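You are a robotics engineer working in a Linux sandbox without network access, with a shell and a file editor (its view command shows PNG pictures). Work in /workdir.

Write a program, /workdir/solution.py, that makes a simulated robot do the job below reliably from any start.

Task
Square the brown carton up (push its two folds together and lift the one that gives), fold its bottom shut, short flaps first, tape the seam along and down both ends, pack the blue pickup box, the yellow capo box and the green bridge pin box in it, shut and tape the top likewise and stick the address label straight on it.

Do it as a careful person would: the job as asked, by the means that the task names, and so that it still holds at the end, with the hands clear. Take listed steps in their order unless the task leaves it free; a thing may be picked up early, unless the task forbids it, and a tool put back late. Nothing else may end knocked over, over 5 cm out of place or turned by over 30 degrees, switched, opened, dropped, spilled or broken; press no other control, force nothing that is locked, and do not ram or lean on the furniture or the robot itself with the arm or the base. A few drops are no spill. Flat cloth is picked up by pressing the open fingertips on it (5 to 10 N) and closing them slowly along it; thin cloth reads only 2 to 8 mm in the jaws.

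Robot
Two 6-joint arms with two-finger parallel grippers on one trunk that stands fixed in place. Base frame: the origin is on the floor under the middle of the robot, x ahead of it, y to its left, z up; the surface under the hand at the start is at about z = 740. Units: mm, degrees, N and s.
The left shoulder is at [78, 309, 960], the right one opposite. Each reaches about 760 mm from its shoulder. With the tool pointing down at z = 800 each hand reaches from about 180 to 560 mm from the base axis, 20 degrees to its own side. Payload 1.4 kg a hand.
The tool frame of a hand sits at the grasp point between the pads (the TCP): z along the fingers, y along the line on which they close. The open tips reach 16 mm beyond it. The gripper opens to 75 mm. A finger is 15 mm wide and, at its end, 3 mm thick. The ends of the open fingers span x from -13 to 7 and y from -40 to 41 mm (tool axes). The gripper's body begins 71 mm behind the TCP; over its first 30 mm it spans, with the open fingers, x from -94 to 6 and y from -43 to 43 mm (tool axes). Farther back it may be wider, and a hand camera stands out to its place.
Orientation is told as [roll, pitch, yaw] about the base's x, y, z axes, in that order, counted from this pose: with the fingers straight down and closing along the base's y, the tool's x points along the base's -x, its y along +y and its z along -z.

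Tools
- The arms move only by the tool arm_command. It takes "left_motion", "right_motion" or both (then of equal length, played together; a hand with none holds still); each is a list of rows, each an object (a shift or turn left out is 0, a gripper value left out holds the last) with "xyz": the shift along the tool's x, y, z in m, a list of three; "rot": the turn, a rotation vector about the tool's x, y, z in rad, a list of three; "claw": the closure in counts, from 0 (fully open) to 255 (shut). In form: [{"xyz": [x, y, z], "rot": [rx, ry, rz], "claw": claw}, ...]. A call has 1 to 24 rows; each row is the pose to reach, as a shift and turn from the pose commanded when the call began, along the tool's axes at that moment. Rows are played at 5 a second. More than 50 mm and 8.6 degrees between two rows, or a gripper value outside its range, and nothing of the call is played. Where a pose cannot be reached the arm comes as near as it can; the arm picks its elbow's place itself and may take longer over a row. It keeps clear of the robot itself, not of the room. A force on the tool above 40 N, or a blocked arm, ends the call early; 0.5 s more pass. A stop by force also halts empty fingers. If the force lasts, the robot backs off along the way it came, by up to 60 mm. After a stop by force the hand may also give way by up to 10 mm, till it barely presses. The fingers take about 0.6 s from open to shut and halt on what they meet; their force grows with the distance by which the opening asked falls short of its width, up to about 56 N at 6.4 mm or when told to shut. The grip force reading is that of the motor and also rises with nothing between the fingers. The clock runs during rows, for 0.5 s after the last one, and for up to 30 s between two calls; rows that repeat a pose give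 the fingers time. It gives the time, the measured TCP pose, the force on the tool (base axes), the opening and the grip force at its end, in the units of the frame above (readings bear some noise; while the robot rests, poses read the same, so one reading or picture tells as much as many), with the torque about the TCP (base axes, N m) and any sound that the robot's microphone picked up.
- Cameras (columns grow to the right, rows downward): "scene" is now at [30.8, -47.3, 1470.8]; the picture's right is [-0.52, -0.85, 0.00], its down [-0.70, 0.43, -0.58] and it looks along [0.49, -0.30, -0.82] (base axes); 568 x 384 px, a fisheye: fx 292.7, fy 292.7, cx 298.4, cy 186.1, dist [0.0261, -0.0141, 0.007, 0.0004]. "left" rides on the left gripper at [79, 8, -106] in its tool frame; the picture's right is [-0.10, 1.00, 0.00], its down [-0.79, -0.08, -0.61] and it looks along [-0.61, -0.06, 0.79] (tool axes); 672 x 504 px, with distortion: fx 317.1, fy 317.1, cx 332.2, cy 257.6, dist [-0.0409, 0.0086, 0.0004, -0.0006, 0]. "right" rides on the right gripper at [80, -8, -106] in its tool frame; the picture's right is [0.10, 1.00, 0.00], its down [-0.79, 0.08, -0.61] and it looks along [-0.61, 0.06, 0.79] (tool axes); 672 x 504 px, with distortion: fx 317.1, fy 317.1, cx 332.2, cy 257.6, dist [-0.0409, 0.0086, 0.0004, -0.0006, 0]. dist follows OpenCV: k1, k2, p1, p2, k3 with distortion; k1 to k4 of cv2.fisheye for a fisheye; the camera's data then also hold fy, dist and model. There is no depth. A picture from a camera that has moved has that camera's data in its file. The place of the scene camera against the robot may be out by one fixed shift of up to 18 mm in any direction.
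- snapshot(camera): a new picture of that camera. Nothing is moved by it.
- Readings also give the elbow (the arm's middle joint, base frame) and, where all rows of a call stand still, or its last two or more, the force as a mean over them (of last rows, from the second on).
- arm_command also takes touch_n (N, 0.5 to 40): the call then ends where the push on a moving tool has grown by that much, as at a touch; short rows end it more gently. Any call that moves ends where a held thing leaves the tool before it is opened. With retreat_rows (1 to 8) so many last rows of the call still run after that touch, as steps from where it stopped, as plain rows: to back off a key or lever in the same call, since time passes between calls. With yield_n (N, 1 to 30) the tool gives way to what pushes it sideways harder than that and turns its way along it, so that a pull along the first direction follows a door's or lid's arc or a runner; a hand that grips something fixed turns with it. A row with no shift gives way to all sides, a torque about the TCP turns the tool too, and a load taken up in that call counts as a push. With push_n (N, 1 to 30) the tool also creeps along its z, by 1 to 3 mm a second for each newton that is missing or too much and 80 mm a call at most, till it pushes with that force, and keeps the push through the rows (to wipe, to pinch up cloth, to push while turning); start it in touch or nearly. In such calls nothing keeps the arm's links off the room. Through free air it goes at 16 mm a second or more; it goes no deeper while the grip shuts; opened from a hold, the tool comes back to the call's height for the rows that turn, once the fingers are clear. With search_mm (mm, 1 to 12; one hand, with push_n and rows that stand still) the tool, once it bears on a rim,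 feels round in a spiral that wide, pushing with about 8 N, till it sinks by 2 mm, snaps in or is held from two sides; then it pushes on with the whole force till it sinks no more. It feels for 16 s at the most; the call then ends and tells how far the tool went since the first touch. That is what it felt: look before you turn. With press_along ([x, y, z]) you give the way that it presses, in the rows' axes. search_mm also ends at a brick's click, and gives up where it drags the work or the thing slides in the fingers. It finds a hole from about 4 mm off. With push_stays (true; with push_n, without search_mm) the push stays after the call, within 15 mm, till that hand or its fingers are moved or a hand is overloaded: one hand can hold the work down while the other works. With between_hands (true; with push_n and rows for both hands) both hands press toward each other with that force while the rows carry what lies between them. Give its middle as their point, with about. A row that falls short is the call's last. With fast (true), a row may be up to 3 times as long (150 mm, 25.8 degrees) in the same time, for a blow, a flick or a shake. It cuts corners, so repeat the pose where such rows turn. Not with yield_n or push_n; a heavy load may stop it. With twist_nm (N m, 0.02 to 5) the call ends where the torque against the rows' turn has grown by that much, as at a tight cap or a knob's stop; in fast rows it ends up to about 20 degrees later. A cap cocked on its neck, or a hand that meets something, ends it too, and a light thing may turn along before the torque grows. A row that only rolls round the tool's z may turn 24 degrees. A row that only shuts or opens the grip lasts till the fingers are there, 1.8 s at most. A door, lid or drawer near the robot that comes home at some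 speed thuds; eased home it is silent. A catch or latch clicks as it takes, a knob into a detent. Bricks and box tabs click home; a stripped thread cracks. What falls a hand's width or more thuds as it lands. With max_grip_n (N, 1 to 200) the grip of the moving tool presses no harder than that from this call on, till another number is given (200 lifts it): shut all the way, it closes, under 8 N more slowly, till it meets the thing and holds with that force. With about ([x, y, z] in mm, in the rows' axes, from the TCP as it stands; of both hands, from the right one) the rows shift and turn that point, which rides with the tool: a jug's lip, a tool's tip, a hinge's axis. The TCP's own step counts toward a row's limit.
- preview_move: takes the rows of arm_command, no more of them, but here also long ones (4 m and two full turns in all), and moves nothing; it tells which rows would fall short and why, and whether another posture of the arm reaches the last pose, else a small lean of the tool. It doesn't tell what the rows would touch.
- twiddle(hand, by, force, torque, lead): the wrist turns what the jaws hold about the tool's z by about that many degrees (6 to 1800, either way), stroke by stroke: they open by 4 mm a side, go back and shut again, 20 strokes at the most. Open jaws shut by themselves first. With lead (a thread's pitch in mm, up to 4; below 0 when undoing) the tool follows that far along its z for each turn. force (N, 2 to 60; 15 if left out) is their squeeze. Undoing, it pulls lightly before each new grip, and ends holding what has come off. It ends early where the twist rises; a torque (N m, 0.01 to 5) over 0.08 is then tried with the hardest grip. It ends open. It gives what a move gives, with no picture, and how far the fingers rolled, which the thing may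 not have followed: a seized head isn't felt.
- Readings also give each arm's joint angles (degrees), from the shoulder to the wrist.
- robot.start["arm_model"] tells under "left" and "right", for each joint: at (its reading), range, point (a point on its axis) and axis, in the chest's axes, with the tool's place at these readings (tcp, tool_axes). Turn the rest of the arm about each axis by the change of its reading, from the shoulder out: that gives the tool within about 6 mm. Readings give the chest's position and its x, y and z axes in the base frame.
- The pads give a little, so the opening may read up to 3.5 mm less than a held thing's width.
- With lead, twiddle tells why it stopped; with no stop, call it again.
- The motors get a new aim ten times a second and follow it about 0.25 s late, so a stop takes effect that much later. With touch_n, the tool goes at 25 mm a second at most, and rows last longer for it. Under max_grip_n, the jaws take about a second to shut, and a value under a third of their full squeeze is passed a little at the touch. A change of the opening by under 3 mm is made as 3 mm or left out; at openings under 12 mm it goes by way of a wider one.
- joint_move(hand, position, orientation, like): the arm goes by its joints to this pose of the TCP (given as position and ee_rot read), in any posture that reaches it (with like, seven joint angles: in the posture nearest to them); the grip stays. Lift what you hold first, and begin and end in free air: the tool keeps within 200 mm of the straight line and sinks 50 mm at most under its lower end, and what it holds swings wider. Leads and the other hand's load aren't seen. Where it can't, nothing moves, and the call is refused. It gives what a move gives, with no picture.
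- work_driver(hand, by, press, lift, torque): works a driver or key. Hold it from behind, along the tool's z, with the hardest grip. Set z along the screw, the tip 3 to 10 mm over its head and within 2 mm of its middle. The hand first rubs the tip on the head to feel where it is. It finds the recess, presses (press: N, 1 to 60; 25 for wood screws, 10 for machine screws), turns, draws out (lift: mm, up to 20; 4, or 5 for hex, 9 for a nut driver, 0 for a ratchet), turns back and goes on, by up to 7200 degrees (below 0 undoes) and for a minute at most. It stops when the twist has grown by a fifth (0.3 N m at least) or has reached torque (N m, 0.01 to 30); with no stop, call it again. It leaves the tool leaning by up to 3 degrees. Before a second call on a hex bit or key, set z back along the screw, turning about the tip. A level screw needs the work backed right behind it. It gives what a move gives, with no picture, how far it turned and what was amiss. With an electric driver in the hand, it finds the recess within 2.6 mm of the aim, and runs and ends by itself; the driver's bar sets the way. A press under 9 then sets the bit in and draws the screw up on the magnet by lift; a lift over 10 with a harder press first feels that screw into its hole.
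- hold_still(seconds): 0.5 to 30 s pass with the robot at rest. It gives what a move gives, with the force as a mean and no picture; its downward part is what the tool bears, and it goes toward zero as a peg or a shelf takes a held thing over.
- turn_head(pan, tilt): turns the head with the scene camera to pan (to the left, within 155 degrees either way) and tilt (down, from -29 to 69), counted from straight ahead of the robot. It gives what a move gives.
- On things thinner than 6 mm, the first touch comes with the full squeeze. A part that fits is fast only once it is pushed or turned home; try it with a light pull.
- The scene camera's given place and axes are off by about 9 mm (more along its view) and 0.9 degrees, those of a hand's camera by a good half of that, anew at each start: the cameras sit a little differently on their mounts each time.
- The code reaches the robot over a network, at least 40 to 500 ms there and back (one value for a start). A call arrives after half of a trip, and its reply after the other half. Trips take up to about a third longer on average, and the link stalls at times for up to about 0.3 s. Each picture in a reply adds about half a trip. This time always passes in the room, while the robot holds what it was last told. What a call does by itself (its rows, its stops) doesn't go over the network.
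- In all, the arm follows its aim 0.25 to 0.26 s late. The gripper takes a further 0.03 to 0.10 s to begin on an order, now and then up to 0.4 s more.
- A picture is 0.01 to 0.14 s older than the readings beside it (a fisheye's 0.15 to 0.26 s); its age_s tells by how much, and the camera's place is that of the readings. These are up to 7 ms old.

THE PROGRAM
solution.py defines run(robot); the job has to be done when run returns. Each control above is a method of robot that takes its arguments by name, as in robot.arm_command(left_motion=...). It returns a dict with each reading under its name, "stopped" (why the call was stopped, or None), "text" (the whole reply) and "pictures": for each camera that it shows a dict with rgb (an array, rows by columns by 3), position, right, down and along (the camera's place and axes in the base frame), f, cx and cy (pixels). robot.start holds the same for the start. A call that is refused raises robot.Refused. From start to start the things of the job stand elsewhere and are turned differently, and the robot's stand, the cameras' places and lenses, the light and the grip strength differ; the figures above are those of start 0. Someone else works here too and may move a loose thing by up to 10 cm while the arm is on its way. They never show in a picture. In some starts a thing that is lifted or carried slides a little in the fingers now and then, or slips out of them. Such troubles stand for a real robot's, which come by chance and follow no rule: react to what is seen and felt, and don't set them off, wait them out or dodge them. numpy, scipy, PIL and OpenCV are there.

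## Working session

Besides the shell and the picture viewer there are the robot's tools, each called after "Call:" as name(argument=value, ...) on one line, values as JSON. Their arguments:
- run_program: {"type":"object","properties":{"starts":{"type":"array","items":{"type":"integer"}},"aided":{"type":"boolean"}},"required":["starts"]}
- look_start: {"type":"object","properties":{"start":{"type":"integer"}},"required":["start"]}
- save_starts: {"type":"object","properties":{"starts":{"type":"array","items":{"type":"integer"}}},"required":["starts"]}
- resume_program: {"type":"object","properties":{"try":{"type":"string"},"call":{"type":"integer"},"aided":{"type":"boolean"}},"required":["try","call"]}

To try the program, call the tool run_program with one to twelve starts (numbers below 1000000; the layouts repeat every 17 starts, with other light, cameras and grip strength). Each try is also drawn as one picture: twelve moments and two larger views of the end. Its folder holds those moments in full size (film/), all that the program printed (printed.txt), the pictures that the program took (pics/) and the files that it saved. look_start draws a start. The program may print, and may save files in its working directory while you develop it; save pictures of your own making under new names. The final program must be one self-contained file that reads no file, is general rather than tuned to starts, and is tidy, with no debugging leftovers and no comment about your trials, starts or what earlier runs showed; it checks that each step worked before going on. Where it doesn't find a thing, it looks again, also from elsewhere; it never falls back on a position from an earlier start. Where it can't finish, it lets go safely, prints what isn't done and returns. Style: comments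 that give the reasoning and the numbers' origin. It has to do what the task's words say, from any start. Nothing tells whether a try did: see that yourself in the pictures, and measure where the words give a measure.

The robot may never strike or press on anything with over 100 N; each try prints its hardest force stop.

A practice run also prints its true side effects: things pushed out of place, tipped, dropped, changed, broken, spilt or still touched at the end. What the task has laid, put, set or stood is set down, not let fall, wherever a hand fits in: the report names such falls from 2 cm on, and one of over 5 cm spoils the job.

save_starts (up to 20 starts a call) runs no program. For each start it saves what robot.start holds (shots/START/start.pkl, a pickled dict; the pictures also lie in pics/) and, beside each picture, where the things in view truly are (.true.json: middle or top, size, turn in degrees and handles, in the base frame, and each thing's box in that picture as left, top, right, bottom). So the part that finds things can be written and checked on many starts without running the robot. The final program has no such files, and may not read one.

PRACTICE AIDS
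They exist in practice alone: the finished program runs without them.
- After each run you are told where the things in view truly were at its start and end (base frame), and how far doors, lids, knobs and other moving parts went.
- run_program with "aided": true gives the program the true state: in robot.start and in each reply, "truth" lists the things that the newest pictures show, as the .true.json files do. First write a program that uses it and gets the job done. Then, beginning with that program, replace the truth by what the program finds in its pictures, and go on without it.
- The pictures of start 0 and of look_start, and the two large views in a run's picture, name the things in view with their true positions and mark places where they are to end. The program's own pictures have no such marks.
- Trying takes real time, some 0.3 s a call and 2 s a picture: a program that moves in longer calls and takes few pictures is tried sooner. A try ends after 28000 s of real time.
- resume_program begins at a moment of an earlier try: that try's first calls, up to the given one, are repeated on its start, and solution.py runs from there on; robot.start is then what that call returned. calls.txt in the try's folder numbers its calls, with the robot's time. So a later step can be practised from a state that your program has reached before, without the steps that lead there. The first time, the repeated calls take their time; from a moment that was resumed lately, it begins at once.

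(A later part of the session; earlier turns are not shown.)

View /workdir/tmp/m.jpg

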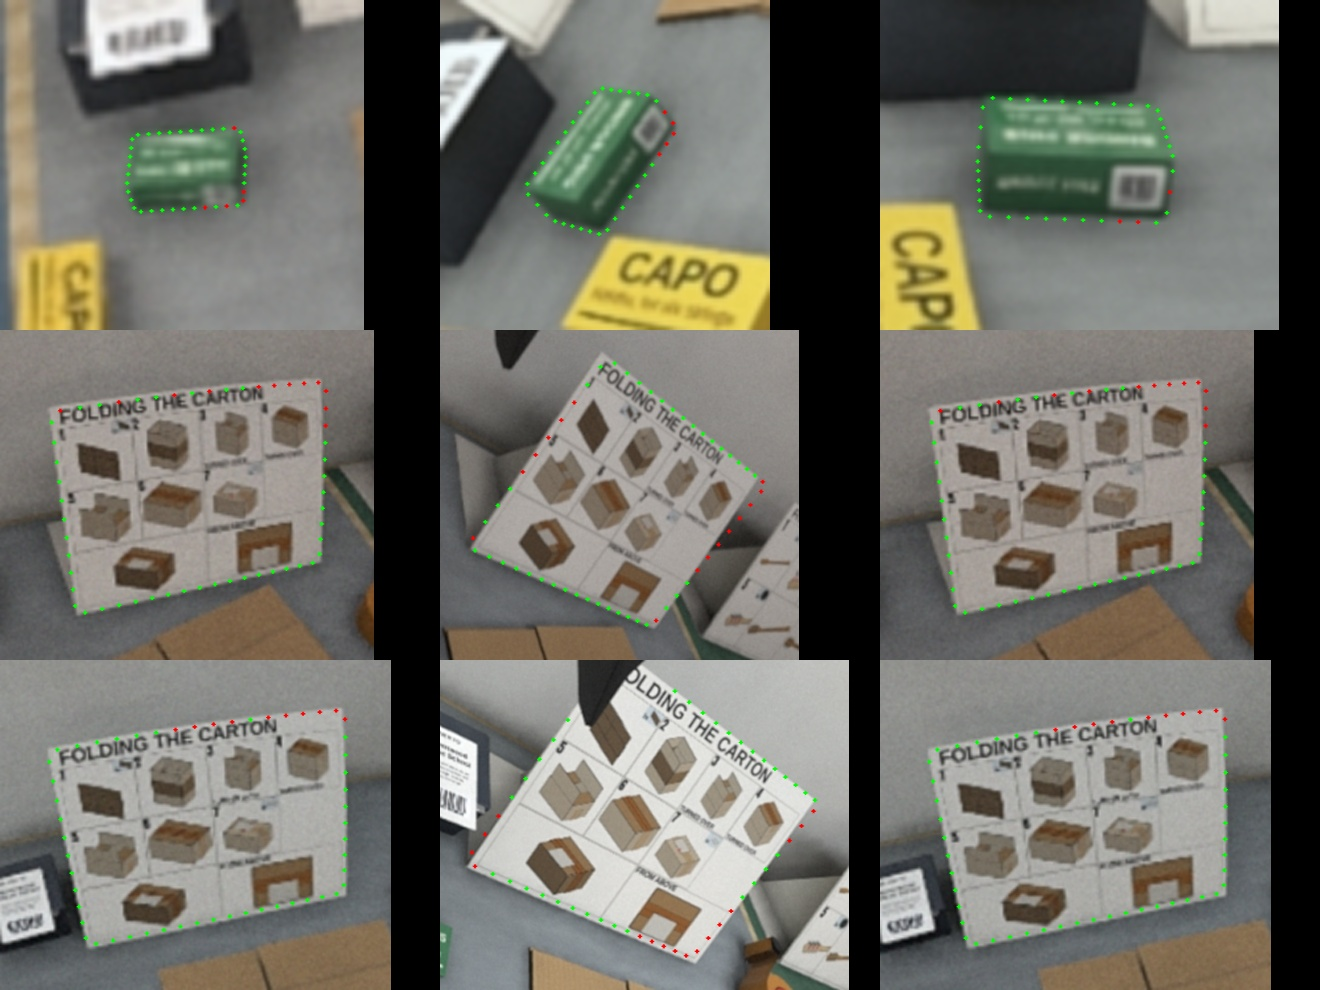

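```bash
cd /workdir && wc -l src/* && ls dev tmp | head -150
```

```text
  336 src/a_core.py
  290 src/b_view.py
  161 src/c_plan.py
  159 src/c_sight.py
   90 src/d_carton.py
   47 src/d_gun.py
  114 src/d_things.py
  617 src/e_job.py
 1814 total
dev:
b.py
crop.py
devlib.py
dry.py
kin.py
l.sh
lg.sh
lib0.py
lib1.py
mk.py
mont.py
off.py
py
short.sh

tmp:
029_start10.fit
029_start10.trk
029_start11.fit
029_start11.trk
029_start3.fit
029_start3.trk
a.png
a.txt
b.png
b.txt
ba.py
blk.py
boxes.py
c.png
cal0.pkl
cal1.pkl
cal_all.py
camerr.py
cams51.pkl
col.py
d.png
dbg1.py
dbg2.py
e50.py
e60.py
e60b.py
e61.py
e63.py
e65.py
e66.py
e67.py
e68.py
e68b.py
e71.py
e73.py
e74.py
e75.py
e76.py
e77.py
e78.py
e79.py
e80.py
e81.py
e82.py
e83.py
e84.py
e85.py
e86.py
f1.py
f2.py
f3.py
f4.py
f5.py
f6.py
fit.py
fit2.py
fr.py
g.py
geo.py
guard.py
label_exp.py
last_exp.py
lay.py
layouts.pkl
m.jpg
m.png
m2.png
m3.png
map1.py
mos.py
o.png
o1
o2
pk.py
pv.py
run.py
s0big.png
scan1.py
scenes0.png
scenes1.png
st.py
stab.py
t.py
tape_head.py
tipon.py
top.py
turnplan.py
views.py
wrist.py
x_pivot.py
```

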